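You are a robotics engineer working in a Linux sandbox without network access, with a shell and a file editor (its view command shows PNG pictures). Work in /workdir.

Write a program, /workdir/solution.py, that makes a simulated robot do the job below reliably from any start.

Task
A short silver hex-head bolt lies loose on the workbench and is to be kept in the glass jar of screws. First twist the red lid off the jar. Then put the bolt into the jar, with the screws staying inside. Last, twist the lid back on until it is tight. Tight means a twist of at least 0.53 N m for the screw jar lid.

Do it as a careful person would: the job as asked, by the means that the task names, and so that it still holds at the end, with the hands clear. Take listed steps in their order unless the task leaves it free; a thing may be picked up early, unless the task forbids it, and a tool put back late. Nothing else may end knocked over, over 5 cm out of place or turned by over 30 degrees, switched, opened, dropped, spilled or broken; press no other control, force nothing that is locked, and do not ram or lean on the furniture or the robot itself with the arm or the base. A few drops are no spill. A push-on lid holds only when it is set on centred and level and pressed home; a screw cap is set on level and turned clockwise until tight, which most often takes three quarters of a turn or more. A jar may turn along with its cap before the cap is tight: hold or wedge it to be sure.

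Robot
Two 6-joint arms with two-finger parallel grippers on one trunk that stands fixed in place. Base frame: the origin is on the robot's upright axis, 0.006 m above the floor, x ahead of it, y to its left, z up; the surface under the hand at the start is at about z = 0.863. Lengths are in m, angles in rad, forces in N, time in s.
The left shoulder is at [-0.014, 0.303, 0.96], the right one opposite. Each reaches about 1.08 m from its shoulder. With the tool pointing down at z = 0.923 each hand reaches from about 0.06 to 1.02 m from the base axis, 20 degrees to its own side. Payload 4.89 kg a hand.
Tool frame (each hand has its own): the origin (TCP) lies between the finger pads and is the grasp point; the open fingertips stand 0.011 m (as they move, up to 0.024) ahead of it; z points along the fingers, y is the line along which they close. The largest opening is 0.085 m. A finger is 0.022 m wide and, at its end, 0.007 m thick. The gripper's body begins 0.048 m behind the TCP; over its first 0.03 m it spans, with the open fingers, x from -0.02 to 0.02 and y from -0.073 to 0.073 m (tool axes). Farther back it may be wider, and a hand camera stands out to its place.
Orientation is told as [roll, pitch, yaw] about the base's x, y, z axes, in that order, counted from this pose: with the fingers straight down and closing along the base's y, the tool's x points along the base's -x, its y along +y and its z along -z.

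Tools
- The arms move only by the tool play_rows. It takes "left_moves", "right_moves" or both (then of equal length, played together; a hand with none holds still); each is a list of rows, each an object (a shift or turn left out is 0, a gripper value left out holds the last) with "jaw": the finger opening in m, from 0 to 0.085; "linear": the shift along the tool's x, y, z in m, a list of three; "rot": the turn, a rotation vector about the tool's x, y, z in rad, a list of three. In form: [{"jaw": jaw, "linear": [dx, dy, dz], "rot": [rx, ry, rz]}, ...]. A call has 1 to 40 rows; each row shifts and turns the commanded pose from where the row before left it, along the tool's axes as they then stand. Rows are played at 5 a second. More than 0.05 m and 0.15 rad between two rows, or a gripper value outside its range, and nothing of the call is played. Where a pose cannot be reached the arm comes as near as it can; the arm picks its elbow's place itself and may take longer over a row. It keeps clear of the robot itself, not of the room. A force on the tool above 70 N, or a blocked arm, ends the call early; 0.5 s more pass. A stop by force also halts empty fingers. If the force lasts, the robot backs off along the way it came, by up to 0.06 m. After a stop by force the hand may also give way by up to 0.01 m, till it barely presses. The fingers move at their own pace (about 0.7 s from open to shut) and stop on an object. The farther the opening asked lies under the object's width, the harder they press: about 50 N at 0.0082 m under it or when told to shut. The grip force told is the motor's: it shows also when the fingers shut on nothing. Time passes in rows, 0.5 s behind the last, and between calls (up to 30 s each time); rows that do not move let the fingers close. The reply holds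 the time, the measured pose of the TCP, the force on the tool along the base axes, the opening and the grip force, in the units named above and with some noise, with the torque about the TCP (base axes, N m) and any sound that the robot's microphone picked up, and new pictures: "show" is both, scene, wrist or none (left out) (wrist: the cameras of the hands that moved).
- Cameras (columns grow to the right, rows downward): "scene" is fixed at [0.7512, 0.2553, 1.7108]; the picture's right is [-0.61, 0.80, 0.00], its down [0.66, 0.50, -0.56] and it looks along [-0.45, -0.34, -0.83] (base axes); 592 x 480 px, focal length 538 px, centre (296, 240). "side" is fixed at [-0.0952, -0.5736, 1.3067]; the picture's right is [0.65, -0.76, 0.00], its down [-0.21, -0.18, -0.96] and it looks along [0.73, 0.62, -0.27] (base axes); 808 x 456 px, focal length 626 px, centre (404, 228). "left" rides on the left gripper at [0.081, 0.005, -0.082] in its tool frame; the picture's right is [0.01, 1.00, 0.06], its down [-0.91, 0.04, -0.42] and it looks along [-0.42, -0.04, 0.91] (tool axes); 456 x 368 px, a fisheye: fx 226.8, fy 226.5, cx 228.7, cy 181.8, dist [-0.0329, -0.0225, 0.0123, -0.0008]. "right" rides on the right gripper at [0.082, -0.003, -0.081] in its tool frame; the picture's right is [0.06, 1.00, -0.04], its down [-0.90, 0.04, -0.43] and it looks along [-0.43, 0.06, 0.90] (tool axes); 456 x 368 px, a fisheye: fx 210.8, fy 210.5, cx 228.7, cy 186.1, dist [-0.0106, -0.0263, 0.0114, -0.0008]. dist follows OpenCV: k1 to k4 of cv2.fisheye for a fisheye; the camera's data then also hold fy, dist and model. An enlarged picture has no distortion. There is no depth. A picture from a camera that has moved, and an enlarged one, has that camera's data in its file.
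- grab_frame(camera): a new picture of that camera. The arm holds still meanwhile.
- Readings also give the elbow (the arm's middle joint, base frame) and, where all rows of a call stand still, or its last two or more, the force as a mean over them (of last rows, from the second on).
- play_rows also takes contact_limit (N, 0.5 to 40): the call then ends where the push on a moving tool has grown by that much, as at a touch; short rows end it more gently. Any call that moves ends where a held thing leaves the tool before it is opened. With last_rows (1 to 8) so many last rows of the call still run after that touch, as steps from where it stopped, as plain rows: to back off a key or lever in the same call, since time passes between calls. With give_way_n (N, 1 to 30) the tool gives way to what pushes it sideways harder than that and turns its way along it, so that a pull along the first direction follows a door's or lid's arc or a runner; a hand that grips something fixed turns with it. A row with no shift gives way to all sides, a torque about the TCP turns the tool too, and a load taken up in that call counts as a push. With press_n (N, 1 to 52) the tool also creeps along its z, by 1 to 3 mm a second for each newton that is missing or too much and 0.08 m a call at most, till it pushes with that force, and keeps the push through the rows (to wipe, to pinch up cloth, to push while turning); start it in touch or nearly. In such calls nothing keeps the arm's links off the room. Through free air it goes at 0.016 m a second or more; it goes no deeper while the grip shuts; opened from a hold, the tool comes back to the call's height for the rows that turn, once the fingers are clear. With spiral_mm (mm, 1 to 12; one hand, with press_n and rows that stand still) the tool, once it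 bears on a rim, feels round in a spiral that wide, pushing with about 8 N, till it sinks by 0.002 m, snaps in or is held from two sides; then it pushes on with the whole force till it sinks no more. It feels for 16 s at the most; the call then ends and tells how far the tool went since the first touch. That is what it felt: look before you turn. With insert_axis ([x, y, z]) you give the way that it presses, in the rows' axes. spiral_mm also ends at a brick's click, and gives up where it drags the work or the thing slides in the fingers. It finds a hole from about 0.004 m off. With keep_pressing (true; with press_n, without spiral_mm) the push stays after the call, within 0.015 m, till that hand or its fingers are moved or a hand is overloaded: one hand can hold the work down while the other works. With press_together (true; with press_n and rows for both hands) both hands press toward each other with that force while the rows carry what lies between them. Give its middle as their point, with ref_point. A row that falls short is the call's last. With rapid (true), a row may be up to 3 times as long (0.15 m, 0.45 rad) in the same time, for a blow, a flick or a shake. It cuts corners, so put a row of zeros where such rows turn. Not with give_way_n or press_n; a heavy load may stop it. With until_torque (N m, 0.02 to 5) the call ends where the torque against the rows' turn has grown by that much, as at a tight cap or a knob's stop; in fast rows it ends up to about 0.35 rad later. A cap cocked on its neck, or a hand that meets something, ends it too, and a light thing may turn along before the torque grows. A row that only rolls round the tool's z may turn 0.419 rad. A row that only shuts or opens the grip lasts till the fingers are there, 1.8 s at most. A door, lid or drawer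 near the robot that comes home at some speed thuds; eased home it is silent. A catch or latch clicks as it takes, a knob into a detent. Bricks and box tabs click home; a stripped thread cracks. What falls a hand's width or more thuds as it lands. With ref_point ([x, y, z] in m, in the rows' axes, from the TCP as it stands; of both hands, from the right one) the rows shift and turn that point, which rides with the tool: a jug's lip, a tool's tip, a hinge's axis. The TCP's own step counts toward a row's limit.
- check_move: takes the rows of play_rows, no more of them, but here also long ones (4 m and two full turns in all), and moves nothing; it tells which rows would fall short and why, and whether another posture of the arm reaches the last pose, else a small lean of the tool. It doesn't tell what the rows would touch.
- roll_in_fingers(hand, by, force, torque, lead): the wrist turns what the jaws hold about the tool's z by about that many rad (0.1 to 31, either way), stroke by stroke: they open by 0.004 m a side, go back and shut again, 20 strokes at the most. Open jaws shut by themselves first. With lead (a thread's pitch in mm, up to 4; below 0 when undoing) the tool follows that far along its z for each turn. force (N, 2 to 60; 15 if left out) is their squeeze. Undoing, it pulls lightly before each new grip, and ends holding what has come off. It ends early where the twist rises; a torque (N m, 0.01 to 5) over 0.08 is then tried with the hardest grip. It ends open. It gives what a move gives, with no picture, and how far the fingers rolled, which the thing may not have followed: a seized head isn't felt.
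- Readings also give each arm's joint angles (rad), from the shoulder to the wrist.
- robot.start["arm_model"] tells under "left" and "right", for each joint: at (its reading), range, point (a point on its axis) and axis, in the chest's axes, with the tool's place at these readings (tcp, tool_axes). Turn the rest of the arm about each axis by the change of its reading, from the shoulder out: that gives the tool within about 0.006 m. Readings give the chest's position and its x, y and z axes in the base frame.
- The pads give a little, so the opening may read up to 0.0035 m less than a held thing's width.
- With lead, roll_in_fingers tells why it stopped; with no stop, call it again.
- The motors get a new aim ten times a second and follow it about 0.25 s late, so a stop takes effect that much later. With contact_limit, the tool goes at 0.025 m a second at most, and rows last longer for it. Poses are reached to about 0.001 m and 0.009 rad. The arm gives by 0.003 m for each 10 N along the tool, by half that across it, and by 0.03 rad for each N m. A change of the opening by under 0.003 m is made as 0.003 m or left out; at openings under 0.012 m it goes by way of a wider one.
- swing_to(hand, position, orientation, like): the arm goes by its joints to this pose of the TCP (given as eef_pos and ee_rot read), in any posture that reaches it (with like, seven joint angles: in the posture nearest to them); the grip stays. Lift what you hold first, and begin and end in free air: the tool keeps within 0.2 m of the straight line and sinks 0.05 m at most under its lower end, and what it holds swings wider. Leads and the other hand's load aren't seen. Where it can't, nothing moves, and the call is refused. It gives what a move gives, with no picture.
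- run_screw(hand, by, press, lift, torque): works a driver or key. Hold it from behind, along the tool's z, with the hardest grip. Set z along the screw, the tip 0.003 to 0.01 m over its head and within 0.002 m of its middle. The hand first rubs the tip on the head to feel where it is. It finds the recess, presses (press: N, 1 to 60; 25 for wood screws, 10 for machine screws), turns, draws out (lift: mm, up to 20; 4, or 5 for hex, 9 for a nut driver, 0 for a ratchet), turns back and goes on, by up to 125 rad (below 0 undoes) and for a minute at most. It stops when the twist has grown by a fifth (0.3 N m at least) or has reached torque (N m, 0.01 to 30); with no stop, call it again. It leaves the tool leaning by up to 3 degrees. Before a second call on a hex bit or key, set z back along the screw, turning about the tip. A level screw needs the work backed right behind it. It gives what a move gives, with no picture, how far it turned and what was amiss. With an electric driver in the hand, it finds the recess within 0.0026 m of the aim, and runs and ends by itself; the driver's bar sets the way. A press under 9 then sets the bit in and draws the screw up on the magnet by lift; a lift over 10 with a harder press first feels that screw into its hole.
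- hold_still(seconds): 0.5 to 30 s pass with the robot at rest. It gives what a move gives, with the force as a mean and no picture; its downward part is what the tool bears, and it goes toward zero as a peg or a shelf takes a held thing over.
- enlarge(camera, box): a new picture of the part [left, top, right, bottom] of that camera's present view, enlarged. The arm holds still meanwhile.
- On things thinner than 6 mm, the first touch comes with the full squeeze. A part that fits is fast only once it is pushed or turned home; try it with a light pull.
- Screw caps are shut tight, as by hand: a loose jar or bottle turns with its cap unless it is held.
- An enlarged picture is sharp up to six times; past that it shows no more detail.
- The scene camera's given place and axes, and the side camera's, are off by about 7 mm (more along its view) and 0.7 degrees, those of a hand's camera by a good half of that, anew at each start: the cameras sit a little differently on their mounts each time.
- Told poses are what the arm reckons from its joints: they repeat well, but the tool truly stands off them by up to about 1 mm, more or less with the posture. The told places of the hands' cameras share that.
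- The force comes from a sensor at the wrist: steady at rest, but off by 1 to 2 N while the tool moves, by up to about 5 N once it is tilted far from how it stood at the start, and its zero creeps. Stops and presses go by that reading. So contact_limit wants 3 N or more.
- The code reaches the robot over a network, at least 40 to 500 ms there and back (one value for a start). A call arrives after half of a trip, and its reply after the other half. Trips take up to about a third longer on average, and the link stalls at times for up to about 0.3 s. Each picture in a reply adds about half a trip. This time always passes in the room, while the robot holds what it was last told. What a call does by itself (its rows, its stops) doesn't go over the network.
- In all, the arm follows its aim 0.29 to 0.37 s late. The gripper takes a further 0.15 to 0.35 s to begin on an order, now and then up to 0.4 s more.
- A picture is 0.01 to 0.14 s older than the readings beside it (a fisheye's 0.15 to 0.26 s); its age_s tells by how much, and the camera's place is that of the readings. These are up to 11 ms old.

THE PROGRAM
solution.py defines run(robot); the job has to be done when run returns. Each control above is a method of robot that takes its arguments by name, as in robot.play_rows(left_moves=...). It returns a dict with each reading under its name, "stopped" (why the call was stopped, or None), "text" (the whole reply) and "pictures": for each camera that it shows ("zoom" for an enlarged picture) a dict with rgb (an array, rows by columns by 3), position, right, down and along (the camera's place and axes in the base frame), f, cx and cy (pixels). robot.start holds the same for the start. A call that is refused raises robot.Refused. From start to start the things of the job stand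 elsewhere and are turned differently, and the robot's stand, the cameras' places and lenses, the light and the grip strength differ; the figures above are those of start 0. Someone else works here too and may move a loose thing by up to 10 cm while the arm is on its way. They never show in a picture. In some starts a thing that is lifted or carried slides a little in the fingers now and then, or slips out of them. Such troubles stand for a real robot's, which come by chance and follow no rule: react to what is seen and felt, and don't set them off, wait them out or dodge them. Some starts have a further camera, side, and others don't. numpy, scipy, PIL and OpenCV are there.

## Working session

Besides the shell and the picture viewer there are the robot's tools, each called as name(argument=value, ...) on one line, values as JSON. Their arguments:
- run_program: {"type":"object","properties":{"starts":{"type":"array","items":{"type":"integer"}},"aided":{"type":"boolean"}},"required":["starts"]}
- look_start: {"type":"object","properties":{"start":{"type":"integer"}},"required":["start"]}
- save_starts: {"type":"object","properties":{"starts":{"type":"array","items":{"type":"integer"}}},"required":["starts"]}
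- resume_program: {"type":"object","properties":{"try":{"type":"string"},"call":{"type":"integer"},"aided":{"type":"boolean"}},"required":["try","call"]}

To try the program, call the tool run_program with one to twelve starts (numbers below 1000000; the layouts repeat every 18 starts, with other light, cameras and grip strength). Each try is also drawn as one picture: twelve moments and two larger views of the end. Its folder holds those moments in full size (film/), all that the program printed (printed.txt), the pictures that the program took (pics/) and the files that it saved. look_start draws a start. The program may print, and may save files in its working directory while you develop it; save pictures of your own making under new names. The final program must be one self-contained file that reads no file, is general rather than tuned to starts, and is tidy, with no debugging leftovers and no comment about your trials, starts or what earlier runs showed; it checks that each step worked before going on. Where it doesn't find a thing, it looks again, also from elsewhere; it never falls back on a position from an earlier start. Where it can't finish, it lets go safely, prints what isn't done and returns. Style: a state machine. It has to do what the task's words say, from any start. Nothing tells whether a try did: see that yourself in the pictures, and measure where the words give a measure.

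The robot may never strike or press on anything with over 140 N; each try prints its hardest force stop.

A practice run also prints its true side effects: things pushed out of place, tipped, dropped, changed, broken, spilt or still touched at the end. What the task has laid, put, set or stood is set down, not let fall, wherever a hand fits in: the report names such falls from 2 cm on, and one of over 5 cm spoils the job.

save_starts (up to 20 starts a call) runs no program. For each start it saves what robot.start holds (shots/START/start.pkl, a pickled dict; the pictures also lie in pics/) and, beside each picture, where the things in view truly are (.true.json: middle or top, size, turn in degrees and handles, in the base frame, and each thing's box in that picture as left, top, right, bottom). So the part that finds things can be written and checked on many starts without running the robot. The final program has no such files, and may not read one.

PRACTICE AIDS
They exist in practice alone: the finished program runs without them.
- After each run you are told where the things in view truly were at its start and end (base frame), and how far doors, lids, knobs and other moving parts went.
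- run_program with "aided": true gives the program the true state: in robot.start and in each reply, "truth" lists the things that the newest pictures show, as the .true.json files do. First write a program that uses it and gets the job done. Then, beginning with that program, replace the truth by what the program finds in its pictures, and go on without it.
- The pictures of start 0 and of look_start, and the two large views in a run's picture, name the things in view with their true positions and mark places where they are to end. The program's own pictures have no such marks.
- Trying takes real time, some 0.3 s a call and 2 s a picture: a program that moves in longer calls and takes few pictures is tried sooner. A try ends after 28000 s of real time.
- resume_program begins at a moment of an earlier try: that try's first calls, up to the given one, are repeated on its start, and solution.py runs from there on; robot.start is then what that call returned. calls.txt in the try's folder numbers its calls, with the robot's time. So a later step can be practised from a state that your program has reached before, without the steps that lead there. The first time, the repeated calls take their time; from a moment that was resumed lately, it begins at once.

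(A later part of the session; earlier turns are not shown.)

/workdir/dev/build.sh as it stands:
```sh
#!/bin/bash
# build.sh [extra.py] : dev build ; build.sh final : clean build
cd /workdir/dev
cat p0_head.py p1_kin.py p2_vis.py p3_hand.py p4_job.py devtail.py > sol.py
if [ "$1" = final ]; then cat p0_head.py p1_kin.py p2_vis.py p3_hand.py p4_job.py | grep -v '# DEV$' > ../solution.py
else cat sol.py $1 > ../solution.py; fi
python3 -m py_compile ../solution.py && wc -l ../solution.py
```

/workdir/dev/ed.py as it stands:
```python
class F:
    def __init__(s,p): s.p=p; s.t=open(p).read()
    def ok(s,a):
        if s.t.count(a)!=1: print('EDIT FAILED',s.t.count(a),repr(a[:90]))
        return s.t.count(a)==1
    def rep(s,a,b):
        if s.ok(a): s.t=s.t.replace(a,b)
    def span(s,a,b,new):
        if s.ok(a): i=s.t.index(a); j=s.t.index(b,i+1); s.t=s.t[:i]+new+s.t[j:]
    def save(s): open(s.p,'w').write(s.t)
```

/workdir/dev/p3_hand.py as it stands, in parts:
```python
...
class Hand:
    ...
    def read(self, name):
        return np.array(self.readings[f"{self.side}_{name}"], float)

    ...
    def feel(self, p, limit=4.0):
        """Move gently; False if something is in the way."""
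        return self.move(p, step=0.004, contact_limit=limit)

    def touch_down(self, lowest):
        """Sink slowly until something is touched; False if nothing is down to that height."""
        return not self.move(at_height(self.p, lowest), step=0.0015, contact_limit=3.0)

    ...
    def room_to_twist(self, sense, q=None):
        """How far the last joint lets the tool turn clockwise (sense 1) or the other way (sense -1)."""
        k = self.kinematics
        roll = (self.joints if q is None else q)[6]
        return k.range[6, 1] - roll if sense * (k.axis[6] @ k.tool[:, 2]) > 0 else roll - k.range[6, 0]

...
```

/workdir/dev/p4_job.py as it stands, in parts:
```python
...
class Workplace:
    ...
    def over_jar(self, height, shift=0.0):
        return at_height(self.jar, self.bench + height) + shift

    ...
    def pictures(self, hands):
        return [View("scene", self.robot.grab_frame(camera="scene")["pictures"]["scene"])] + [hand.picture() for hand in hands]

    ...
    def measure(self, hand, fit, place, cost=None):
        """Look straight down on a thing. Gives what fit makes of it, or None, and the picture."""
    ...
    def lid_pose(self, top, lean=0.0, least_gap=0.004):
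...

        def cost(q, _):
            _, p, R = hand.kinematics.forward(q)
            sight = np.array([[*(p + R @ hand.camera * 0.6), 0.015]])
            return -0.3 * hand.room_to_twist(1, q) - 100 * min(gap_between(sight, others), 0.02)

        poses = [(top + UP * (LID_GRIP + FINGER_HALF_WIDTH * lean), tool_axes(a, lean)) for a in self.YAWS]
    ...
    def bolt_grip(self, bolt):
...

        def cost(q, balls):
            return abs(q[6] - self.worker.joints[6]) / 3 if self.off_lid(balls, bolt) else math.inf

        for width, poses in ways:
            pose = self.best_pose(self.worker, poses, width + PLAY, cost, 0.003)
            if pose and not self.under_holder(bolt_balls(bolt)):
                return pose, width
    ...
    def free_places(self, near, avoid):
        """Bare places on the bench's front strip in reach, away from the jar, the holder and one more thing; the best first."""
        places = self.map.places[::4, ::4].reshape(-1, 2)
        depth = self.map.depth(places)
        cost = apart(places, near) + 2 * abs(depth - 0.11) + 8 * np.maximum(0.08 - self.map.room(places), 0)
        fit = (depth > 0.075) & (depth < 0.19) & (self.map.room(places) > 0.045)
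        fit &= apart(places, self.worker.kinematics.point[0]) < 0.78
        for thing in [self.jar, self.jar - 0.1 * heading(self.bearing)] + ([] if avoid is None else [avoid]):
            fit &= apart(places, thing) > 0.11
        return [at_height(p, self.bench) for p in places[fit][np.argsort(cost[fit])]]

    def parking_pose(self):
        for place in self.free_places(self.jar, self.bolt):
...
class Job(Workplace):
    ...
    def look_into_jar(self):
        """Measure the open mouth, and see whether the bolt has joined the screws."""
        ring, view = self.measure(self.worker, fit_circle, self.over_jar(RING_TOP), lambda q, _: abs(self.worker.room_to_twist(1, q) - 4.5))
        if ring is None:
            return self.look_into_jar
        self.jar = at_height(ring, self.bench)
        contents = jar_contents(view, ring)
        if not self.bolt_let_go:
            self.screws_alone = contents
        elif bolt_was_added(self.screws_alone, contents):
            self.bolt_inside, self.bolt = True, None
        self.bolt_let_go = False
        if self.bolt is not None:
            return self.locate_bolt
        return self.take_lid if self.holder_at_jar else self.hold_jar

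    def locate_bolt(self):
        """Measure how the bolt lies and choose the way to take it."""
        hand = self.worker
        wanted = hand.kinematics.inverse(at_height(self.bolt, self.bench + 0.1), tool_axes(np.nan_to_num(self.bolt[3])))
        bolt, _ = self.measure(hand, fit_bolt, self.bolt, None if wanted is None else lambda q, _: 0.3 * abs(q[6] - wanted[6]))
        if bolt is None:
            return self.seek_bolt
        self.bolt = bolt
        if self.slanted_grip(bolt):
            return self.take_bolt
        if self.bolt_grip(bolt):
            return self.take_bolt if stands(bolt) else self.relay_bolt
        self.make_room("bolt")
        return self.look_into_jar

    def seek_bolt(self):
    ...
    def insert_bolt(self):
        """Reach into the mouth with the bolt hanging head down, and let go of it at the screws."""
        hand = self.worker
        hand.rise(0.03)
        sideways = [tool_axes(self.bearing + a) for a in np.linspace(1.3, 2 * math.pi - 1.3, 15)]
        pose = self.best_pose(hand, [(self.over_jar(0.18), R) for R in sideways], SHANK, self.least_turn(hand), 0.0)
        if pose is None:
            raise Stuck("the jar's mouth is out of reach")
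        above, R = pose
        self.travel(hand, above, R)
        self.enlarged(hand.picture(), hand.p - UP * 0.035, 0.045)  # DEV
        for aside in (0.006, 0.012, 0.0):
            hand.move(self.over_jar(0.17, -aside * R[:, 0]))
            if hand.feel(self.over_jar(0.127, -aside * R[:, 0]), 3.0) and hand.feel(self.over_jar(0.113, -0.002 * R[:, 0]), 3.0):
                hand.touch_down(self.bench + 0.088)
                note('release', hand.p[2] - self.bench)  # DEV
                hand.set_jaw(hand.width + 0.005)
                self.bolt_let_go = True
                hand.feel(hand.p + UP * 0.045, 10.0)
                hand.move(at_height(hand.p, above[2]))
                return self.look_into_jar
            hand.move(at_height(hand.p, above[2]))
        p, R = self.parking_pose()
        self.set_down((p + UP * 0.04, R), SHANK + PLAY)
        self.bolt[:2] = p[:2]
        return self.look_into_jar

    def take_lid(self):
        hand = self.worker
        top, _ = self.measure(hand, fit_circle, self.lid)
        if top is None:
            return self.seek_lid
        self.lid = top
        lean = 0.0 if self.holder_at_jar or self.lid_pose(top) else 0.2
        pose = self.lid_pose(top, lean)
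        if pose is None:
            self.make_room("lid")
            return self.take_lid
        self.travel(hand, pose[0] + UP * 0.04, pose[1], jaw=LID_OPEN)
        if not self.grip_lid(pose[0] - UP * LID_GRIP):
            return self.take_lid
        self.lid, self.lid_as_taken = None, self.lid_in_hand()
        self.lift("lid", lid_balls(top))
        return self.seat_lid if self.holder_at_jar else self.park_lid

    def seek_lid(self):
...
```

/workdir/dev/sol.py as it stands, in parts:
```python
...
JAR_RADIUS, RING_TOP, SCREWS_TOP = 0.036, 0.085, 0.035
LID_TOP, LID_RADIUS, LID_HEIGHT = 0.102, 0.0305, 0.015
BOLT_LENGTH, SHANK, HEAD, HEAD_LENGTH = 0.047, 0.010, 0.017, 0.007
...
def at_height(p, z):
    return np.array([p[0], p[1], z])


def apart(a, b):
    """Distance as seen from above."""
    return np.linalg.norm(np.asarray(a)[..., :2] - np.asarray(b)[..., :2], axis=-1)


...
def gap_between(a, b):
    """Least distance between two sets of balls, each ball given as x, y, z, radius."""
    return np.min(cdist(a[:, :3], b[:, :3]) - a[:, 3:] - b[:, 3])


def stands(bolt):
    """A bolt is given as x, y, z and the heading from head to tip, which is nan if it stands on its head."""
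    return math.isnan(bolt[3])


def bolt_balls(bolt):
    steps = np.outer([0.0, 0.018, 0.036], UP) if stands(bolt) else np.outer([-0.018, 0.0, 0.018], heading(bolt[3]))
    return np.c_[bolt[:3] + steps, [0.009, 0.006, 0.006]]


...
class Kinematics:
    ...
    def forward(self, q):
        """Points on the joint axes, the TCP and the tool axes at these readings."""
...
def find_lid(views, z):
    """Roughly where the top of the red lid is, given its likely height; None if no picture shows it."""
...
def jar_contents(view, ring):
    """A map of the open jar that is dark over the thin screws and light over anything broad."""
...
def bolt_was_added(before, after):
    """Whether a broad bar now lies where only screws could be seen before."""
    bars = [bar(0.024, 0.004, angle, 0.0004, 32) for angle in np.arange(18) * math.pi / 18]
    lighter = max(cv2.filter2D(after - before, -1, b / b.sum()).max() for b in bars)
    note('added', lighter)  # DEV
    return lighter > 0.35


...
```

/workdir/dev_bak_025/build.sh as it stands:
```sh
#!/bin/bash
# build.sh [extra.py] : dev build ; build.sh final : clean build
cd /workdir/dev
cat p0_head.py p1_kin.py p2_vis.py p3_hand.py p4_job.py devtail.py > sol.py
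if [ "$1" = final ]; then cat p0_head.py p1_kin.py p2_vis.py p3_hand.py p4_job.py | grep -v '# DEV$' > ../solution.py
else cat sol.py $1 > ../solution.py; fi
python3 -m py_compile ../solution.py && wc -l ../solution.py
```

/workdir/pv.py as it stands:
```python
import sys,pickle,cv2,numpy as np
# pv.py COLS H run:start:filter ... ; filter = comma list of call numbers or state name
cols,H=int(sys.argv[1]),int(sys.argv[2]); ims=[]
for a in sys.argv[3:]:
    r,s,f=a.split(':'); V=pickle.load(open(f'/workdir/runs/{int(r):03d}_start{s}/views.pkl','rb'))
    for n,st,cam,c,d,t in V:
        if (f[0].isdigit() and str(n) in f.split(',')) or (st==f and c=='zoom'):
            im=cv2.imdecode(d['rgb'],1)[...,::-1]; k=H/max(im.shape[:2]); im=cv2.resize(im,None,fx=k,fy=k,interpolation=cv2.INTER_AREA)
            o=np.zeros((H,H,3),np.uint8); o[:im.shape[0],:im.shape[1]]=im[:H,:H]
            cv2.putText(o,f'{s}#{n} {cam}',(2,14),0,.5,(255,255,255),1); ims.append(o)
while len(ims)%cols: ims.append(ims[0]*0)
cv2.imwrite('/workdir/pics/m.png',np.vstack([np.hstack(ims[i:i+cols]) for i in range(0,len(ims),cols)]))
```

```bash
cd /workdir; python3 sm.py 30 | cut -c1-520; ./lg 030 119 | sed -n '/STATE take_bolt/,/STATE seat_lid/p'; ./lg 030 121 | sed -n '/STATE park_lid/,$p' | grep -v "^boltfit\|^ File\|^ ~\|^ [a-z]"; cat runs/030_start121/printed.txt
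```

```text
112 sv mj hj un pk lk lb tb in lk tl se ti fi  tw ['1.16 35 5.07'] seat [11.3, 5.1] slid [] add ['0.92'] t 287.4 OK
113 sv mj hj un pk lk lb RL lb SEEK_BOLT lb RL lb tb in lk tl se ti fi  tw ['1.09 6 4.77'] seat [2.9] slid [] add ['1.03'] boltMOVED0.10@59 jarMOVED0.01@142 lidMOVED0.01@142 t 352.2 OK
114 sv mj hj un pk lk lb RL lb tb in lk tl se ti fi  tw ['1.15 6 4.77'] seat [2.9] slid [] add ['0.88'] t 328.9 OK
115 sv mj hj un pk lk lb tb in lk tl se ti fi  tw ['1.00 27 4.78'] seat [2.3] slid [] add ['1.13'] t 323.6 OK
116 sv mj hj un pk lk lb RL lb tb in lk tl se ti fi  tw ['1.06 14 4.89'] seat [3.3] slid [[0, 0, 0, -30]] add ['1.02'] t 349.7 OK
117 sv mj hj un pk lk lb RL lb SEEK_BOLT lb RL lb tb in lk tl se ti fi  tw ['1.16 6 4.76'] seat [3.3] slid [] add ['1.20'] boltMOVED0.08@56 t 353.0 OK
118 sv mj hj un pk lk lb tb in lk tl se ti fi  tw ['1.16 6 4.76'] seat [4.9] slid [] add ['0.94'] t 295.8 OK
119 sv mj hj un pk lk lb RL lb tb in lk tl se ti fi  tw ['1.17 21 4.77'] seat [4.9] slid [] add ['0.68'] boltMOVED0.04@65 t 301.3 OK
120 sv mj hj un pk lk lb RL lb SEEK_BOLT lb RL lb tb in lk tl se ti fi  tw ['1.12 6 5.03'] seat [12.3, 5.5] slid [] add ['1.03'] jarMOVED0.05@31 lidMOVED0.05@31 boltMOVED0.07@64 boltMOVED0.06@89 jarMOVED0.05@151 boltMOVED0.05@151 lidMOVED0.05@151 t 358.5 OK
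121 sv mj hj un pk lk lb tb in RECOVER lk lb lk lb  tw [] seat [] slid [] add ['0.11'] jarMOVED0.15@30 lidMOVED0.15@30 lidMOVED0.04@69 !EXTRA #69 {'heard': 'thud'}  15 (left hand): the held thing left the tool !TROUBLE Traceback (most recent call last): t 207.1 Stopped because the bolt lies where the fingers can't get at it. Not d
122 sv mj hj un pk lk lb tb in lk tl se ti fi  tw ['1.05 26 4.78'] seat [2.6] slid [] add ['1.03'] jarMOVED0.01@132 boltMOVED0.01@132 lidMOVED0.01@132 t 311.1 OK
123 sv mj hj un pk lk lb RL lb tb in lk tl se ti fi  tw ['1.16 13 4.76'] seat [3.0] slid [] add ['0.72'] t 317.1 OK
STATE take_bolt #72 t=148.5 bolt[.552,.4,.882]y169t0 lid[.52,-.096,.881]y-131t0
pinch [. . .0001] .0100 -.6600
STATE insert_bolt #78 t=161.4 bolt[.553,.404,.896]y169t20 lid[.52,-.096,.881]y-131t0
release .0880
STATE look_into_jar #90 t=185.8 bolt[.459,-.176,.917]y107t61 lid[.52,-.096,.881]y-131t0
measured fit_circle [ .4617 -.1903 .959 ]
added .6818
STATE take_lid #93 t=188.6 bolt[.459,-.177,.917]y107t61 lid[.52,-.096,.881]y-131t0
measured fit_circle [ .5197 -.0966 .889 ]
inhand [-.0007 -.0008 .02 .0101] .8580
STATE seat_lid #103 t=201.0 bolt[.553,-.173,.879]y-84t172 lid[.521,-.093,.906]y-131t0
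STATE park_lid #47 t=101.5 bolt[.534,.265,.877]y-81t0 lid[.546,-.211,.991]y93t0
STATE look_into_jar #52 t=115.8 bolt[.534,.265,.877]y-81t0 lid[.569,-.096,.876]y4t0
measured fit_circle [ .5452 -.2106 .954 ]
STATE locate_bolt #56 t=119.3 bolt[.534,.265,.877]y-81t0 lid[.569,-.096,.876]y4t0
measured fit_bolt [ .5337 .2652 .874 -1.407 ]
STATE take_bolt #60 t=125.9 bolt[.534,.265,.877]y-81t0 lid[.569,-.096,.876]y4t0
pinch [ . . -.0007] .0100 -.6600
STATE insert_bolt #67 t=141.8 bolt[.534,.269,.902]y-81t0 lid[.569,-.096,.876]y4t0
 !EXTRA #69 {'heard': 'thud'} stopped in row 15 (left hand): the held thing left the tool; the commanded pose is now the measured one
STATE recover #69 t=146.8 bolt[.537,-.075,.877]y-90t0 lid[.585,-.133,.876]y20t0
STATE look_into_jar #71 t=151.4 bolt[.537,-.075,.877]y-90t0 lid[.585,-.133,.876]y20t0
measured fit_circle [ .5452 -.2107 .954 ]
added .1198
STATE locate_bolt #74 t=156.3 bolt[.537,-.075,.877]y-90t0 lid[.585,-.133,.876]y20t0
measured fit_bolt [ .5371 -.0752 .874 -1.5669]
measured fit_bolt [ .5371 -.0756 .874 -1.5707]
letgo None
letgo None
letgo None
STATE look_into_jar #93 t=189.6 bolt[.537,-.075,.877]y-90t0 lid[.585,-.133,.876]y20t0
measured fit_circle [ .5453 -.2105 .954 ]
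STATE locate_bolt #96 t=193.7 bolt[.537,-.075,.877]y-90t0 lid[.585,-.133,.876]y20t0
measured fit_bolt [ .5377 -.0753 .874 -1.5583]
!TROUBLE Traceback (most recent call last):
<run_path>.Stuck: the bolt lies where the fingers can't get at it

STATE end #101 t=207.1 bolt[.537,-.075,.877]y-90t0 lid[.585,-.133,.876]y20t0
cpu 6.8904
Stopped because the bolt lies where the fingers can't get at it. Not done: putting the bolt in, tightening the lid.
```

```bash
cd /workdir; S='s/stopped in row ([0-9]+) \([a-z]+ hand\): the (torque|force)[^j]*/\2\1 /; s/jar\[[^ ]* [^ ]* [^ ]*//; s/, /,/g; s/([^0-9])0\./\1./g'; sed -n '/STATE take_bolt/,/STATE seat_lid/p' runs/030_start119/log.txt | sed -E "$S" | cut -c1-200; python3 pv.py 5 260 30:119:insert_bolt 30:119:look_into_jar 30:119:92 30:119:take_lid 30:121:locate_bolt
```

```text
STATE take_bolt  #72 t=148.5   bolt[.552,.4,.882]y169t0  lid[.52,-.096,.881]y-131t0
  .73 151.8 l n9 [.53,.4056,.9484] q6 2.59 w.0255 g.1 f[1.1,1.5,-.5] tz-.29    bolt[.552,.4,.882]y169t0  lid[.52,-.096,.881]y-131t0
  .74 154.2 l n9 [.5306,.4055,.9132] q6 2.592 w.0255 g.1 f[1.0,1.2,.3] tz-.25    bolt[.552,.4,.882]y169t0  lid[.52,-.096,.881]y-131t0
  .75 157.4 l n17 [.5307,.405,.8983] q6 2.594 w.0255 g.2 f[.7,1.2,.0] tz-.25 force13  bolt[.552,.4,.882]y169t0  lid[.52,-.096,.881]y-131t0
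pinch [.     .     .0001] .0100 -.6600
  .76 158.3 l n1 [.5306,.4048,.8992] q6 2.594 w.0255 g.1 f[1.1,1.0,-.3] tz-.24    bolt[.552,.4,.882]y169t0  lid[.52,-.096,.881]y-131t0
  .77 160.2 l n3 [.5306,.4048,.8993] q6 2.594 w.0099 g66.4 f[.6,.9,-.1] tz-.24    bolt[.552,.4,.882]y168t0  lid[.52,-.096,.881]y-131t0
  .78 161.4 l n3 [.5309,.4087,.9241] q6 2.583 w.0099 g14.5 f[1.0,1.2,-.7] tz-.26    bolt[.553,.404,.896]y169t20  lid[.52,-.096,.881]y-131t0
STATE insert_bolt  #78 t=161.4   bolt[.553,.404,.896]y169t20  lid[.52,-.096,.881]y-131t0
  .79 162.7 l n3 [.5314,.4089,.9547] q6 2.583 w.0099 g64.9 f[1.0,1.2,-.7] tz-.27    bolt[.553,.405,.927]y169t20  lid[.52,-.096,.881]y-131t0
  .80 168.9 l n27 [.4599,-.1904,1.0539] q6 2.585 w.0099 g65.7 f[.5,.1,-.9] tz.0    bolt[.459,-.183,1.018]y102t71  lid[.52,-.096,.881]y-131t0
  .81 170.2 l n3 [.4625,-.1902,1.0537] q6 2.574 w.0099 g65.8 f[.1,-.2,-.8] tz.0    bolt[.461,-.183,1.018]y102t71  lid[.52,-.096,.881]y-131t0
  .84 171.4 l n1 [.4605,-.1848,1.0438] q6 2.571 w.0099 g65.7 f[.5,.3,-.6] tz.0    bolt[.459,-.178,1.007]y102t72  lid[.52,-.096,.881]y-131t0
  .85 174.2 l n11 [.4608,-.1849,1.0013] q6 2.571 w.0099 g65.5 f[.2,.0,-1.1] tz.01    bolt[.459,-.178,.965]y102t72  lid[.52,-.096,.881]y-131t0
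  .86 175.7 l n4 [.4619,-.1884,.9871] q6 2.573 w.0099 g65.2 f[.0,-1.2,-.6] tz.02    bolt[.46,-.181,.951]y102t72  lid[.52,-.096,.881]y-131t0
  .87 179.8 l n17 [.4618,-.1886,.962] q6 2.573 w.0099 g65.7 f[.0,.2,-.7] tz.0    bolt[.46,-.181,.925]y102t72  lid[.52,-.096,.881]y-131t0
release .0880
  .88 181.7 l n3 [.4618,-.1886,.962] q6 2.573 w.0145 g.2 f[.1,.0,-.4] tz.0    bolt[.459,-.176,.917]y107t61  lid[.52,-.096,.881]y-131t0
  .89 184.8 l n12 [.4618,-.1886,1.007] q6 2.573 w.0145 g.1 f[.7,.3,-.9] tz.0    bolt[.459,-.176,.917]y107t61  lid[.52,-.096,.881]y-131t0
  .90 185.8 l n2 [.4613,-.1886,1.0538] q6 2.573 w.0145 g.0 f[.1,-.3,-1.5] tz.02    bolt[.459,-.176,.917]y107t61  lid[.52,-.096,.881]y-131t0
STATE look_into_jar  #90 t=185.8   bolt[.459,-.176,.917]y107t61  lid[.52,-.096,.881]y-131t0
  .91 188.6 l n10 [.5232,-.1395,1.0792] q6 1.389 w.0145 g.1 f[.7,-.4,-.6] tz.02    bolt[.459,-.176,.917]y107t61  lid[.52,-.096,.881]y-131t0
measured fit_circle [ .4617 -.1903  .959 ]
added .6818
STATE take_lid  #93 t=188.6   bolt[.459,-.177,.917]y107t61  lid[.52,-.096,.881]y-131t0
  .94 190.9 l n6 [.5728,-.0353,1.0085] q6 1.396 w.0145 g.1 f[.3,.3,-.7] tz.02    bolt[.458,-.176,.917]y107t61  lid[.52,-.096,.881]y-131t0
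  .95 192.2 l n3 [.5715,-.0348,1.0098] q6 1.403 w.0145 g.0 f[.3,.1,-.5] tz.02    bolt[.459,-.177,.917]y107t61  lid[.52,-.096,.881]y-131t0
measured fit_circle [ .5197 -.0966  .889 ]
  .98 194.7 l n7 [.5201,-.0967,.9388] q6 .826 w.0757 g.0 f[.6,.3,-.6] tz.02    bolt[.459,-.177,.917]y107t61  lid[.52,-.096,.881]y-131t0
  .99 197.5 l n11 [.5199,-.0967,.8992] q6 .826 w.0757 g.0 f[.5,.0,-.6] tz.01    bolt[.459,-.177,.917]y107t61  lid[.52,-.096,.881]y-131t0
  .100 199.4 l n3 [.5199,-.0967,.8995] q6 .826 w.0612 g66.0 f[.6,.6,.2] tz.01    bolt[.49,-.193,.981]y46t28  lid[.52,-.097,.882]y-131t0
inhand [-.0007 -.0008  .02    .0101] .8580
  .103 201.0 l n3 [.5216,-.0933,.9239] q6 .82 w.0612 g65.7 f[.4,.1,-1.1] tz-.01    bolt[.553,-.173,.879]y-84t172  lid[.521,-.093,.906]y-131t0
STATE seat_lid  #103 t=201.0   bolt[.553,-.173,.879]y-84t172  lid[.521,-.093,.906]y-131t0
```

View /workdir/pics/m.png

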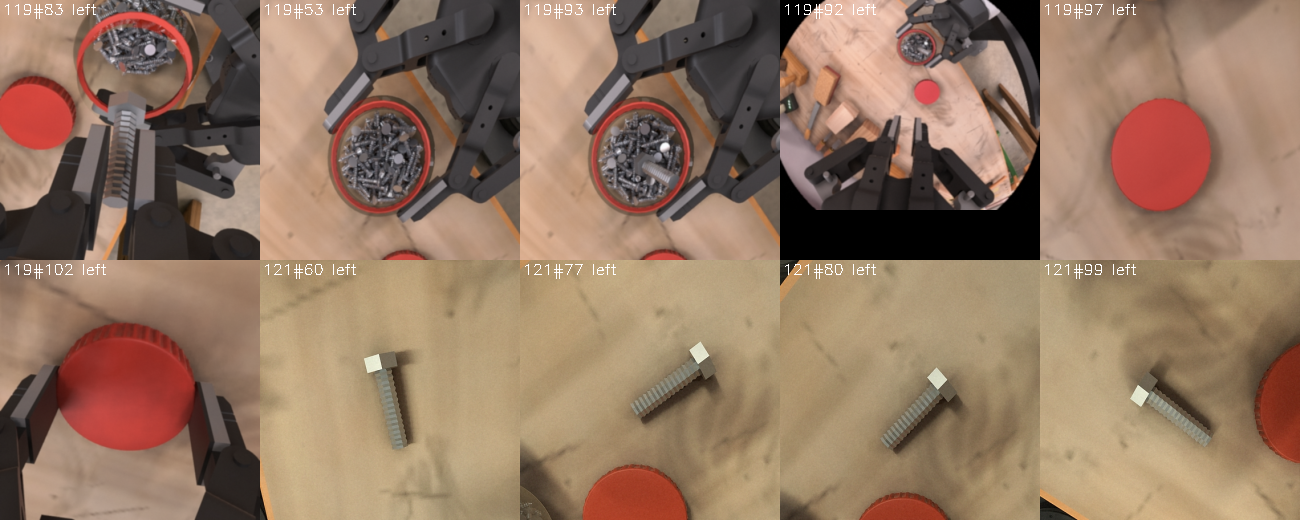

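```bash
cd /workdir; cat > solution.py <<'E'
import numpy as np
def run(robot):
    def b(r):
        return [(t['centre'], t['yaw'], t['tilt']) for t in r.get('truth') or [] if 'bolt' in t['name']]
    r=robot.grab_frame(camera='left'); print(b(r), [t for t in r['truth'] if 'bolt' in t['name'] or t['name']=='screw jar'])
    last=None
    for k in range(30):
        r=robot.hold_still(seconds=3)
        if b(r)!=last or r.get('heard'): print(r['clock'], b(r), r.get('heard'))
        last=b(r)
E
```

```text
(no output)
```

resume_program(try="030_start119", call=93, aided=true)

```text
start 119: the program ran to its end; ended at 296 s after 31 calls; force stops 0; side effects: screw jar is still touched; picture: runs/031_start119/film.png
truly, at the start (base frame, m): screw jar middle [0.462, -0.19, 0.923], turned -172.0 degrees; short hex bolt middle [0.596, 0.393, 0.882], turned 130.0 degrees; screw jar lid middle [0.462, -0.19, 0.968], turned -172.0 degrees
truly, at the end (base frame, m): screw jar middle [0.462, -0.19, 0.923], turned -171.0 degrees; short hex bolt middle [0.463, -0.183, 0.9], turned -118.0 degrees; screw jar lid middle [0.52, -0.096, 0.881], turned -131.0 degrees; cork sanding block middle [0.709, -0.316, 0.89], turned 7.0 degrees; pine block middle [0.755, -0.219, 0.894], turned -9.0 degrees; oak block middle [0.76, -0.129, 0.894], turned -2.0 degrees; beech block middle [0.765, -0.039, 0.894], turned 0.0 degrees; joiner bench bit drawer middle [0.638, -0.029, 0.688], slid to 0.0 (shut 0.0, open 0.336); cordless screwdriver bit middle [0.828, -0.395, 1.039], turned to -0.0 degrees (shut 0.0, open 360.0); joiner mallet middle [0.915, 0.043, 0.901], turned 172.0 degrees; wooden smoothing plane middle [0.757, -0.52, 0.929], turned 92.0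 degrees
truly, parts that move: cordless screwdriver bit turns from 0 (shut) to 360 (open) degrees: -0 at the start, -0 to -0 on the way, -0 at the end; joiner bench bit drawer slides from 0 (shut) to 336 (open) mm: 0 at the start, 0 to 0 on the way, 0 at the end; joiner bench marking drawer slides from 0 (shut) to 336 (open) mm: 0 at the start, 0 to 0 on the way, 0 at the end; beech marking gauge thumb screw turns from 0 (shut) to 180 (open) degrees: 0 at the start, 0 to 0 on the way, 0 at the end; beech marking gauge stem slides from -40 (shut) to 40 (open) mm: 0 at the start, 0 to 0 on the way, 0 at the end; walnut peg slides from 0 (shut) to 21 (open) mm: 0 at the start, 0 to 0 on the way, 0 at the end
[([0.459, -0.177, 0.917], 107.0, 61)] [{'name': 'screw jar', 'centre': [0.462, -0.19, 0.923], 'size': [0.072, 0.072, 0.098], 'yaw': -171.0, 'tilt': 0, 'foot_top_z': [0.874, 0.972]}, {'name': 'short hex bolt', 'centre': [0.459, -0.177, 0.917], 'size': [0.047, 0.017, 0.016], 'yaw': 107.0, 'tilt': 61, 'foot_top_z': [0.892, 0.942]}]
192.6 [([0.459, -0.177, 0.917], 107.0, 61)] None
196.2 [([0.462, -0.183, 0.9], -116.0, 151)] None
199.8 [([0.462, -0.183, 0.9], -116.0, 155)] None
203.3 [([0.462, -0.183, 0.9], -116.0, 154)] None
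210.5 [([0.463, -0.183, 0.9], -116.0, 154)] None
217.7 [([0.463, -0.183, 0.9], -117.0, 154)] None
221.2 [([0.463, -0.183, 0.9], -117.0, 153)] None
232.0 [([0.463, -0.183, 0.9], -117.0, 152)] None
249.9 [([0.463, -0.183, 0.9], -117.0, 151)] None
271.4 [([0.463, -0.183, 0.9], -118.0, 151)] None
292.8 [([0.463, -0.183, 0.9], -118.0, 150)] None
```

```bash
cd /workdir; cat > rest.py <<'E'
import sys,re,glob,ast,numpy as np
for r in sys.argv[1:]:
  for d in sorted(glob.glob(f'/workdir/runs/{int(r):03d}_*'),key=lambda d:int(re.findall(r'start(\d+)',d)[0])):
    L=open(d+'/log.txt').read().split('\n')
    k=[i for i,l in enumerate(L) if l.startswith('release')]
    if not k: continue
    k=k[-1]
    def st(l):
        m={n:(np.array(ast.literal_eval(c)),int(y),int(t)) for n,c,y,t in re.findall(r'(jar|bolt|lid)(\[[^]]*\])y(-?\d+)t(\d+)',l)}
        return m if 'bolt' in m and 'jar' in m and l.startswith('  .') else None
    S=[s for s in map(st,L[k-1:]) if s]
    def f(s):
        c,y,t=s['bolt']; j=s['jar'][0]; h=np.array([np.cos(np.radians(y)),np.sin(np.radians(y))])
        return f'({(c-j)[:2]@h*1000:.0f},{np.cross(np.r_[h,0],c-j)[2]*1000:.0f},z{(c[2]-j[2]+.049)*1000:.0f},t{t})'
    pops=[f'POP{i}{f(a)}>{f(b)}' for i,(a,b) in enumerate(zip(S[1:],S[2:])) if abs((a['bolt'][1]-b['bolt'][1]+180)%360-180)>12 or abs(a['bolt'][2]-b['bolt'][2])>12 or abs(a['bolt'][0][2]-b['bolt'][0][2])>.004]
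    print(r,d.split('start')[-1],L[k][8:],f(S[0]),f(S[1]),f(S[-1]),*pops)
E
python3 rest.py 19 24 25 30
```

```text
19 22 0.0880 (-1,-1,z59,t48) (8,1,z36,t27) (7,1,z34,t24)
19 30 0.0880 (0,0,z61,t48) (7,5,z37,t25) (-7,11,z37,t35) POP40(7,5,z32,t22)>(-7,11,z37,t35)
19 37 0.0880 (-0,1,z60,t49) (7,0,z32,t7) (7,-2,z30,t3)
19 38 0.0880 (-1,-1,z59,t49) (8,-2,z37,t24) (8,-4,z37,t28)
19 40 0.0880 (0,-0,z61,t49) (7,3,z35,t33) (8,2,z35,t31)
19 41 0.0880 (-1,0,z58,t52) (8,0,z36,t34) (7,-1,z33,t27)
19 42 0.0880 (0,-0,z60,t49) (9,1,z30,t5) (7,5,z29,t14)
19 46 0.0880 (1,1,z60,t49) (7,-3,z37,t25) (7,-6,z31,t18)
19 52 0.0880 (1,0,z60,t49) (8,-1,z34,t29) (8,-3,z33,t27)
19 53 0.0880 (-1,0,z58,t50) (7,-1,z38,t27) (8,3,z30,t9) POP12(7,2,z35,t21)>(8,1,z30,t8)
24 20 0.0880 (1,1,z58,t49) (7,-5,z37,t27) (7,-6,z33,t26)
24 21 0.0880 (1,-1,z58,t94) (9,-4,z30,t107) (8,-6,z27,t114)
24 23 0.0880 (0,0,z59,t48) (8,2,z35,t30) (7,2,z34,t28)
24 24 0.0880 (0,-0,z60,t49) (8,1,z37,t31) (7,-2,z29,t15)
24 26 0.0880 (3,-2,z59,t92) (8,-4,z37,t107) (9,-3,z32,t105)
24 27 0.0880 (-0,-2,z60,t93) (8,-1,z34,t91) (9,-2,z32,t108)
24 28 0.0880 (0,-0,z60,t49) (8,-2,z38,t26) (7,-5,z31,t15)
24 29 0.0880 (1,1,z57,t92) (8,4,z34,t101) (9,1,z33,t95)
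24 33 0.0880 (1,1,z59,t54) (7,-3,z38,t38) (8,-3,z34,t29)
24 48 0.0880 (4,-0,z58,t93) (9,6,z39,t102) (10,2,z35,t115)
25 100 0.0880 (-1,1,z60,t49) (8,-1,z36,t22) (7,-4,z32,t9)
25 101 0.0880 (-1,-1,z60,t48) (8,2,z35,t30) (8,2,z31,t20)
25 102 0.0880 (1,1,z60,t48) (9,-3,z42,t35) (7,-4,z39,t28)
25 103 0.0880 (0,0,z59,t48) (8,-2,z36,t30) (8,-3,z35,t28)
25 104 0.0880 (0,-0,z59,t48) (8,-5,z36,t27) (7,-5,z31,t16)
25 105 0.0880 (-1,0,z57,t49) (8,-2,z37,t30) (8,-4,z36,t29)
25 106 0.0880 (0,1,z60,t49) (8,-1,z35,t32) (8,-1,z34,t31)
25 107 0.0880 (0,-0,z60,t49) (8,4,z31,t27) (7,3,z29,t6) POP0(8,4,z31,t27)>(7,3,z30,t10)
25 108 0.0880 (8,0,z54,t75) (15,2,z45,t66) (16,1,z43,t68)
25 109 0.0880 (0,0,z61,t48) (8,-1,z38,t24) (8,-2,z29,t8) POP0(8,-1,z38,t24)>(8,-0,z32,t7)
25 110 0.0880 (-1,-1,z59,t49) (8,-1,z39,t30) (8,-3,z38,t27)
25 111 0.0880 (1,-0,z59,t49) (7,-4,z37,t27) (7,-4,z36,t24)
30 112 0.0880 (-1,0,z60,t52) (8,4,z36,t33) (8,4,z35,t31)
30 113 0.0880 (0,0,z58,t49) (8,-1,z42,t35) (6,6,z29,t11) POP4(8,0,z39,t30)>(8,2,z32,t9)
30 114 0.0880 (-1,-1,z59,t48) (7,1,z37,t27) (8,-2,z36,t26)
30 115 0.0880 (-1,1,z59,t48) (7,-2,z38,t33) (8,-2,z37,t30)
30 116 0.0880 (1,-1,z59,t49) (8,1,z39,t30) (8,2,z36,t24)
30 117 0.0880 (1,0,z60,t49) (8,2,z37,t27) (9,0,z30,t2) POP8(8,2,z37,t26)>(9,1,z30,t4)
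30 118 0.0880 (-1,1,z60,t49) (7,-1,z37,t26) (8,-3,z35,t22)
30 119 0.0880 (9,0,z51,t72) (14,-1,z43,t61) (-7,93,z5,t172) POP7(13,-1,z43,t61)>(17,-22,z107,t28) POP8(17,-22,z107,t28)>(-7,92,z5,t172)
30 120 0.0880 (1,1,z60,t49) (8,-2,z42,t37) (9,-1,z38,t29)
30 122 0.0880 (0,-0,z59,t49) (8,-5,z35,t26) (7,-7,z30,t29)
30 123 0.0880 (-1,1,z59,t48) (7,0,z34,t16) (7,0,z33,t12)
```

```bash
cd /workdir; S='s/stopped in row ([0-9]+) \([a-z]+ hand\): the (torque|force)[^j]*/\2\1 /; s/bolt\[[^ ]* [^ ]* [^ ]*//; s/lid\[.*//; s/, /,/g; s/([^0-9])0\./\1./g'; for s in 113 122; do grep -h "^bearing" runs/030_start$s/log.txt;  grep -A10 "STATE finish" runs/030_start$s/log.txt | sed -E "$S" | cut -c1-200; done; grep -h "^twist" runs/030_start1{12,15,16,22}/log.txt; grep -A6 "^twist" runs/030_start112/log.txt | head -3 | cut -c1-200
```

```text
bearing 0.4000 [ 0.672 -0.044  0.     2.025  0.358 -1.838  0.016]
STATE finish  #138 t=326.5  jar[.529,.017,.918]y-99t0   
  .139 331.7 l n21 [.3585,.3482,1.1984] q6 -.215 w.076 g.0 f[.1,-.4,-.1] tz-.03   jar[.529,.017,.918]y-99t0   
  .140 333.2 l n3 [.3603,.351,1.1977] q6 -.223 w.076 g.1 f[-.1,-.7,.1] tz-.01   jar[.529,.017,.918]y-99t0   
  .141 335.2 r n3 [.5265,.0155,.9281] q6 .012 w.0716 g21.8 f[-.2,3.7,-2.7] tz-.49   jar[.528,.017,.918]y-99t0   
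  .142 337.9 r n3 [.5265,.0156,.9279] q6 .014 w.0712 g.0 f[1.0,4.1,1.7] tz-.5   jar[.516,.011,.917]y-94t0   
  .143 339.4 r n3 [.5265,.0156,.928] q6 .014 w.0752 g.1 f[.6,3.7,1.8] tz-.47   jar[.516,.011,.917]y-94t0   
  .144 340.9 r n3 [.5265,.0156,.928] q6 .014 w.0785 g.0 f[.6,3.7,1.8] tz-.48   jar[.516,.011,.917]y-94t0   
  .145 342.9 r n3 [.5265,.0156,.928] q6 .014 w.0851 g.1 f[.6,3.7,1.7] tz-.47   jar[.516,.011,.917]y-94t0   
  .147 345.1 r n4 [.5058,.0073,.9289] q6 .014 w.0851 g.2 f[.7,3.9,1.5] tz-.51   jar[.516,.011,.917]y-94t0   
letgo [ .0001 -.0005  .0014]
  .149 347.3 r n4 [.4844,-.0012,.929] q6 .016 w.0851 g.1 f[.8,4.1,1.3] tz-.54   jar[.516,.011,.917]y-94t0   
bearing 0.2500 [ 0.838  0.023  0.     1.932  0.325 -2.159  0.033]
STATE finish  #128 t=286.1  jar[.51,.018,.927]y67t0   
  .129 291.3 l n21 [.358,.3498,1.2044] q6 -.222 w.0763 g.1 f[.7,.0,-.3] tz.0   jar[.51,.018,.927]y67t0   
  .130 292.8 l n3 [.3599,.3501,1.2065] q6 -.222 w.0763 g.1 f[.0,.3,-.2] tz.0   jar[.51,.018,.927]y67t0   
  .131 294.3 r n3 [.508,.019,.9354] q6 .028 w.0707 g20.9 f[-1.3,-1.4,.0] tz.14   jar[.51,.018,.927]y67t0   
  .132 296.5 r n3 [.5081,.019,.9354] q6 .028 w.0707 g.0 f[-1.1,-1.0,.7] tz.09   jar[.498,.015,.927]y61t0   
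  .133 298.7 r n3 [.508,.019,.9354] q6 .028 w.0736 g.0 f[-1.1,-1.3,.4] tz.13   jar[.498,.015,.927]y61t0   
  .134 300.2 r n3 [.5081,.019,.9354] q6 .028 w.0769 g.1 f[-.9,-1.3,.7] tz.14   jar[.498,.015,.927]y61t0   
  .135 302.1 r n3 [.508,.019,.9354] q6 .028 w.0851 g.1 f[-.8,-1.4,.7] tz.15   jar[.498,.015,.927]y61t0   
  .137 304.2 r n4 [.4854,.0133,.9359] q6 .03 w.0851 g.1 f[-.7,-.7,.4] tz.06   jar[.498,.015,.927]y61t0   
letgo [ .     -.      .0009]
  .139 306.3 r n4 [.4624,.007,.9355] q6 .031 w.0851 g.1 f[-.2,-1.0,.7] tz.13   jar[.498,.015,.927]y61t0   
twist 1.1600 35 5.0720 [0.   0.03 0.24 0.24 0.25 0.28 0.32 0.33 0.34 0.38 0.39 0.41 0.44 0.46 0.49 0.51 0.51 0.54 0.55 0.6  0.6  0.6  0.61 0.6  0.6  0.62 0.61 0.58 0.61 0.69 0.69 0.67 0.6  0.85 1.16]
twist 1.0000 27 4.7870 [0.   0.11 0.26 0.18 0.19 0.26 0.21 0.31 0.34 0.29 0.34 0.38 0.39 0.38 0.42 0.42 0.42 0.44 0.43 0.44 0.43 0.4  0.44 0.44 0.56 0.84 1.  ]
twist 1.0600 14 4.8990 [0.   0.29 0.47 0.64 0.88 0.98 0.92 0.58 0.49 0.5  0.52 0.7  0.87 1.06]
twist 1.0500 26 4.7870 [0.   0.05 0.22 0.23 0.21 0.28 0.31 0.3  0.34 0.35 0.36 0.38 0.39 0.4  0.41 0.41 0.44 0.44 0.45 0.44 0.44 0.44 0.44 0.54 0.84 1.05]
twist 1.1600 35 5.0720 [0.   0.03 0.24 0.24 0.25 0.28 0.32 0.33 0.34 0.38 0.39 0.41 0.44 0.46 0.49 0.51 0.51 0.54 0.55 0.6  0.6  0.6  0.61 0.6  0.6  0.62 0.61 0.58 0.61 0.69 0.69 0.67 0.6  0.85 1.16]
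  .138 265.4 l n3 [0.4851, -0.0705, 0.9782] q6 -2.36 w0.0759 g0.1 f[0.8, 0.3, 0.2] tz-0.04   jar[0.484, -0.072, 0.916]y-142t1 bolt[0.477, -0.067, 0.902]y116t32  lid[0.484, -0.072, 0.961]y-102t1
  .139 266.7 l n3 [0.485, -0.0702, 1.0182] q6 -2.358 w0.0759 g0.0 f[0.1, -0.1, 0.2] tz-0.05   jar[0.484, -0.072, 0.916]y-142t1 bolt[0.477, -0.067, 0.902]y116t32  lid[0.484, -0.072, 0.961]y-102t1
```

```bash
cd /workdir/dev && cat > edit.py <<'E'
from ed import F
f=F('p4_job.py')
f.rep('''        def cost(q, _):
            _, p, R = hand.kinematics.forward(q)
            sight = np.array([[*(p + R @ hand.camera * 0.6), 0.015]])
            return -0.3 * hand.room_to_twist(1, q) - 100 * min(gap_between(sight, others), 0.02)
''','''        def cost(q, balls):
            _, p, R = hand.kinematics.forward(q)
            sight = np.array([[*(p + R @ hand.camera * 0.6), 0.015]])
            off_bolt = 0.01 if self.bolt is None else min(gap_between(balls, bolt_balls(self.bolt)), 0.01)
            return -0.3 * hand.room_to_twist(1, q) - 100 * min(gap_between(sight, others), 0.02) - 300 * off_bolt
''')
f.rep('''            fit &= apart(places, thing) > 0.11
''','''            fit &= apart(places, thing) > 0.11
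        if avoid is not None:
            cost += 5 * np.maximum(0.08 - cdist(places, np.linspace(self.jar[:2], avoid[:2], 30)).min(axis=1), 0)
''')
f.rep('''        """Bare places on the bench's front strip in reach, away from the jar, the holder and one more thing; the best first."""
''','''        """Bare places on the bench's front strip in reach, the best first.

        They keep away from the jar, the holder and one more thing, and if they can from the way between that and the jar.
        """
''')
f.span('''        """Measure the open mouth, and see whether''','''    def locate_bolt''','''        """Measure the open mouth, and see whether the bolt has joined the screws and is still with them."""
        hand = self.worker
        ring, view = self.measure(hand, fit_circle, self.over_jar(RING_TOP), lambda q, _: abs(hand.room_to_twist(1, q) - 4.5))
        if ring is None:
            return self.look_into_jar
        self.jar = at_height(ring, self.bench)
        contents = jar_contents(view, ring)
        if not self.bolt_let_go and not self.bolt_inside:
            self.screws_alone = contents
        elif bolt_was_added(self.screws_alone, contents):
            self.bolt_inside, self.bolt = True, None
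        elif self.bolt_inside:
            self.bolt_inside, self.bolt = False, np.array([*self.over_jar(SHANK / 2), 0.0])
        self.bolt_let_go = False
        if hand.load:
            return self.seat_lid if self.bolt is None else self.park_lid
        if self.bolt is not None:
            return self.locate_bolt
        return self.take_lid if self.holder_at_jar else self.hold_jar

''')
f.rep('''            return self.take_bolt if stands(bolt) else self.relay_bolt
''','''            return self.take_bolt if stands(bolt) else self.relay_bolt
        if LID_RADIUS < apart(bolt, self.lid) < 0.1:
            return self.take_lid
''')
f.rep('''                hand.touch_down(self.bench + 0.088)
''','''                hand.touch_down(self.bench + 0.088)
                hand.feel(hand.p + 0.007 * R[:, 0], 3.0)
''')
f.rep('''        """Reach into the mouth with the bolt hanging head down, and let go of it at the screws."""''',
'''        """Reach into the mouth with the bolt hanging head down; let go with the head near the wall, so that it can lie flat."""''')
f.rep('''        return self.seat_lid if self.holder_at_jar else self.park_lid
''','''        return self.look_into_jar if self.holder_at_jar and self.bolt is None else self.park_lid
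''')
f.rep('''    def take_lid(self):
''','''    def take_lid(self):
        """Lift the lid off the bench, to close the jar with it or to get it out of the way."""
''')
f.rep('''            return self.seek_lid
        self.bolt, self.bolt_let_go =''','''            return self.seek_lid
        lid = find_lid(self.pictures([hand]), self.bench + LID_HEIGHT)
        self.lid = self.lid if lid is None else lid
        self.bolt, self.bolt_let_go =''')
f.save()
E
python3 edit.py; ./build.sh; cat t12.py; timeout 550 python3 t12.py 2 2>&1 | tail -12
```

```text
1548 ../solution.py
# planning coverage with a kinematic stand-in for the robot
import pickle,json,glob,sys,time,copy,sol
from sol import *
from multiprocessing import Pool
cv2.setNumThreads(1)
def follow(self,poses,jaw=None,settle=0,**o):
    self.p,self.R=poses[-1]; q=self.kinematics.inverse(self.p,self.R,self.flip)
    if q is None: raise Stuck('unreachable')
    r=self.readings; r[f'{self.side}_joint angles']=q; r[f'{self.side}_eef_pos']=self.p; r[f'{self.side}_ee_rot']=Rotation.from_matrix(self.R@DOWN).as_euler('xyz')
    if jaw is not None: r[f'{self.side}_gripper_width']=jaw
    return True
def swing(self,p,R,flip): self.flip=flip; self.follow([(p,R)])
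def touch(self,lowest): self.follow([(self.p-UP*(.015 if self.load is None else .025),self.R)]); return True
Hand.follow=follow; Hand.swing=swing; Hand.holds=lambda *a:True; Hand.touch_down=touch; Hand.picture=lambda s:None
sol.lid_from_the_side=lambda *a:None; Job.enlarged=lambda *a:None
class Rb:
    class Refused(Exception): pass
def setup(s):
    r=Rb(); r.start=pickle.load(open(f'/workdir/shots/{s}/start.pkl','rb')); T={}
    for f in glob.glob(f'/workdir/shots/{s}/pics/*.true.json'):
        d=json.load(open(f)); T.update({t['name']:t for t in (d if isinstance(d,list) else d.get('things',d.get('truth',[])))})
    j=Job(r); b=T['short hex bolt']; c=T['screw jar']['centre']; j.bench=c[2]-.049; j.jar=at_height(c,j.bench); j.bolt=np.array([*b['centre'][:2],j.bench+.005,np.radians(b['yaw'])])
    j.map=BenchMap([View(n,r.start['pictures'][n]) for n in('scene','left','right')],BENCH_Z,j.jar,j.bolt)
    j.travel(j.worker,*j.rest_pose(j.worker)); j.bearing=j.hold_bearings()[0]; j.holder.swing(*j.hold_pose(j.bearing),-1); j.holder.set_jaw(.07)
    if not j.worker_reaches_jar(): j.slide_jar(j.slide_into_reach())
    j.travel(j.worker,j.over_jar(.135),j.twisting_axes(1),jaw=.061); j.worker.carry('lid',lid_balls(j.worker.p-UP*LID_GRIP)); j.opened=j.holder_at_jar=True; j.park_lid()
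    j.hands[0].readings.pop('pictures'); j.robot=Rb()
    return j
def bolt_run(j):
    sol.fit_bolt=lambda v,p:j.bolt.copy(); sol.fit_circle=lambda v,p:p.copy(); sol.jar_contents=lambda *a:0; sol.bolt_was_added=lambda *a:True
    st=j.look_into_jar; seq=[]; t=0
    try:
        while st.__name__!='take_lid' and len(seq)<16:
            seq.append(st.__name__[:3]); t0=time.process_time(); st=st(); t=max(t,time.process_time()-t0)
    except Stuck as e: return False,' '.join(seq)+' '+str(e)+str([x.name for x in traceback.extract_tb(e.__traceback__)][1:])+str(j.worker.load)+str(j.holder_at_jar),t
    return len(seq)<16,' '.join(x for x in seq[1:-1] if x!='loc'),t
def lid_run(j):
    sol.fit_circle=lambda v,p:p.copy(); sol.jar_contents=lambda *a:0; Job.lid_in_hand=lambda s:None; j.bolt=None
    st=j.look_into_jar; seq=[]
    try:
        while st.__name__!='seat_lid' and len(seq)<14: seq.append(st.__name__[:3]); st=st()
        j.travel(j.worker,j.over_jar(.152),j.twisting_axes(1))
    except Stuck as e: return False,' '.join(seq)+' '+str(e),0
    return len(seq)<14,' '.join(seq),0
def one(s):
    j0=setup(s); rng=np.random.default_rng(s); out=[('true',s,None,*bolt_run(copy.deepcopy(j0)))]
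    for kind,n in (('near',N),('moved',N),('lid',N)):
        k=0
        while k<n:
            j=copy.deepcopy(j0); a=rng.uniform(0,6.28)
            p={'near':j.jar+heading(a)*rng.uniform(.043,.13),'moved':j.bolt[:3]+heading(a)*rng.uniform(.04,.1),'lid':j.lid+heading(a)*rng.uniform(.04,.1)}[kind]
            if j.map.depth(p)<.025 or j.map.room(p)<.035: continue
            if kind=='lid':
                if apart(p,j.jar)<.07: continue
                j.lid=p
            else:
                j.bolt=np.array([*p[:2],j.bolt[2],rng.uniform(-3.14,3.14) if rng.random()<.8 else np.nan]); B=bolt_balls(j.bolt)
                if apart(B,j.jar).min()<.043 or apart(B,j.lid).min()<.04: continue
            k+=1; d=(p-j.jar)[:2]; info=(round(float(d@heading(j.bearing)[:2]),3),round(float(d@heading(j.bearing+1.57)[:2]),3))
            out.append((kind,s,info,*(lid_run if kind=='lid' else bolt_run)(j)))
    return out
N=int(sys.argv[1])
with Pool() as P: O=sum(P.map(one,range(int(sys.argv[2]) if len(sys.argv)>2 else 18),1),[])
print('true:',[(o[1],o[4].replace(' ','')) for o in O if o[0]=='true'])
for kind in ('true','near','moved','lid'):
    X=[o for o in O if o[0]==kind]
    if X: print(kind,sum(o[3] for o in X),'/',len(X),'cpu',round(max(o[5] for o in X),1),dict(Counter(o[4] for o in X if o[3])))
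    for m in set(o[4] for o in X if not o[3]): print('   ',m,[(o[1],o[2]) for o in X if o[4]==m][:10])
true: [(0, 'reltakins'), (1, 'takins'), (2, 'takins'), (3, 'reltakins'), (4, 'takins'), (5, 'reltakins'), (6, 'reltakins'), (7, 'takins'), (8, 'reltakins'), (9, 'reltakins'), (10, 'takins'), (11, 'reltakins'), (12, 'reltakins'), (13, 'takins'), (14, 'reltakins'), (15, 'reltakins'), (16, 'takins'), (17, 'reltakins')]
true 18 / 18 cpu 0.3 {'rel tak ins': 11, 'tak ins': 7}
near 34 / 36 cpu 0.3 {'loo tak ins loo hol': 6, 'loo rel tak ins loo hol': 5, '': 5, 'tak ins': 7, 'rel tak ins': 11}
    loo loc loo loc the bolt lies where the fingers can't get at it['locate_bolt', 'make_room']NoneFalse [(9, (-0.043, 0.023))]
    loo loc the left hand has no clear way['locate_bolt', 'make_room', 'rest_holder', 'rest_worker', 'travel']NoneTrue [(9, (-0.071, -0.1))]
moved 35 / 36 cpu 0.3 {'tak ins': 18, 'rel tak ins': 17}
    loo loc loo loc the bolt lies where the fingers can't get at it['locate_bolt', 'make_room']NoneFalse [(7, (0.045, -0.035))]
lid 36 / 36 cpu 0 {'loo tak loo': 32, 'loo tak tak par loo hol loo tak loo': 4}
```

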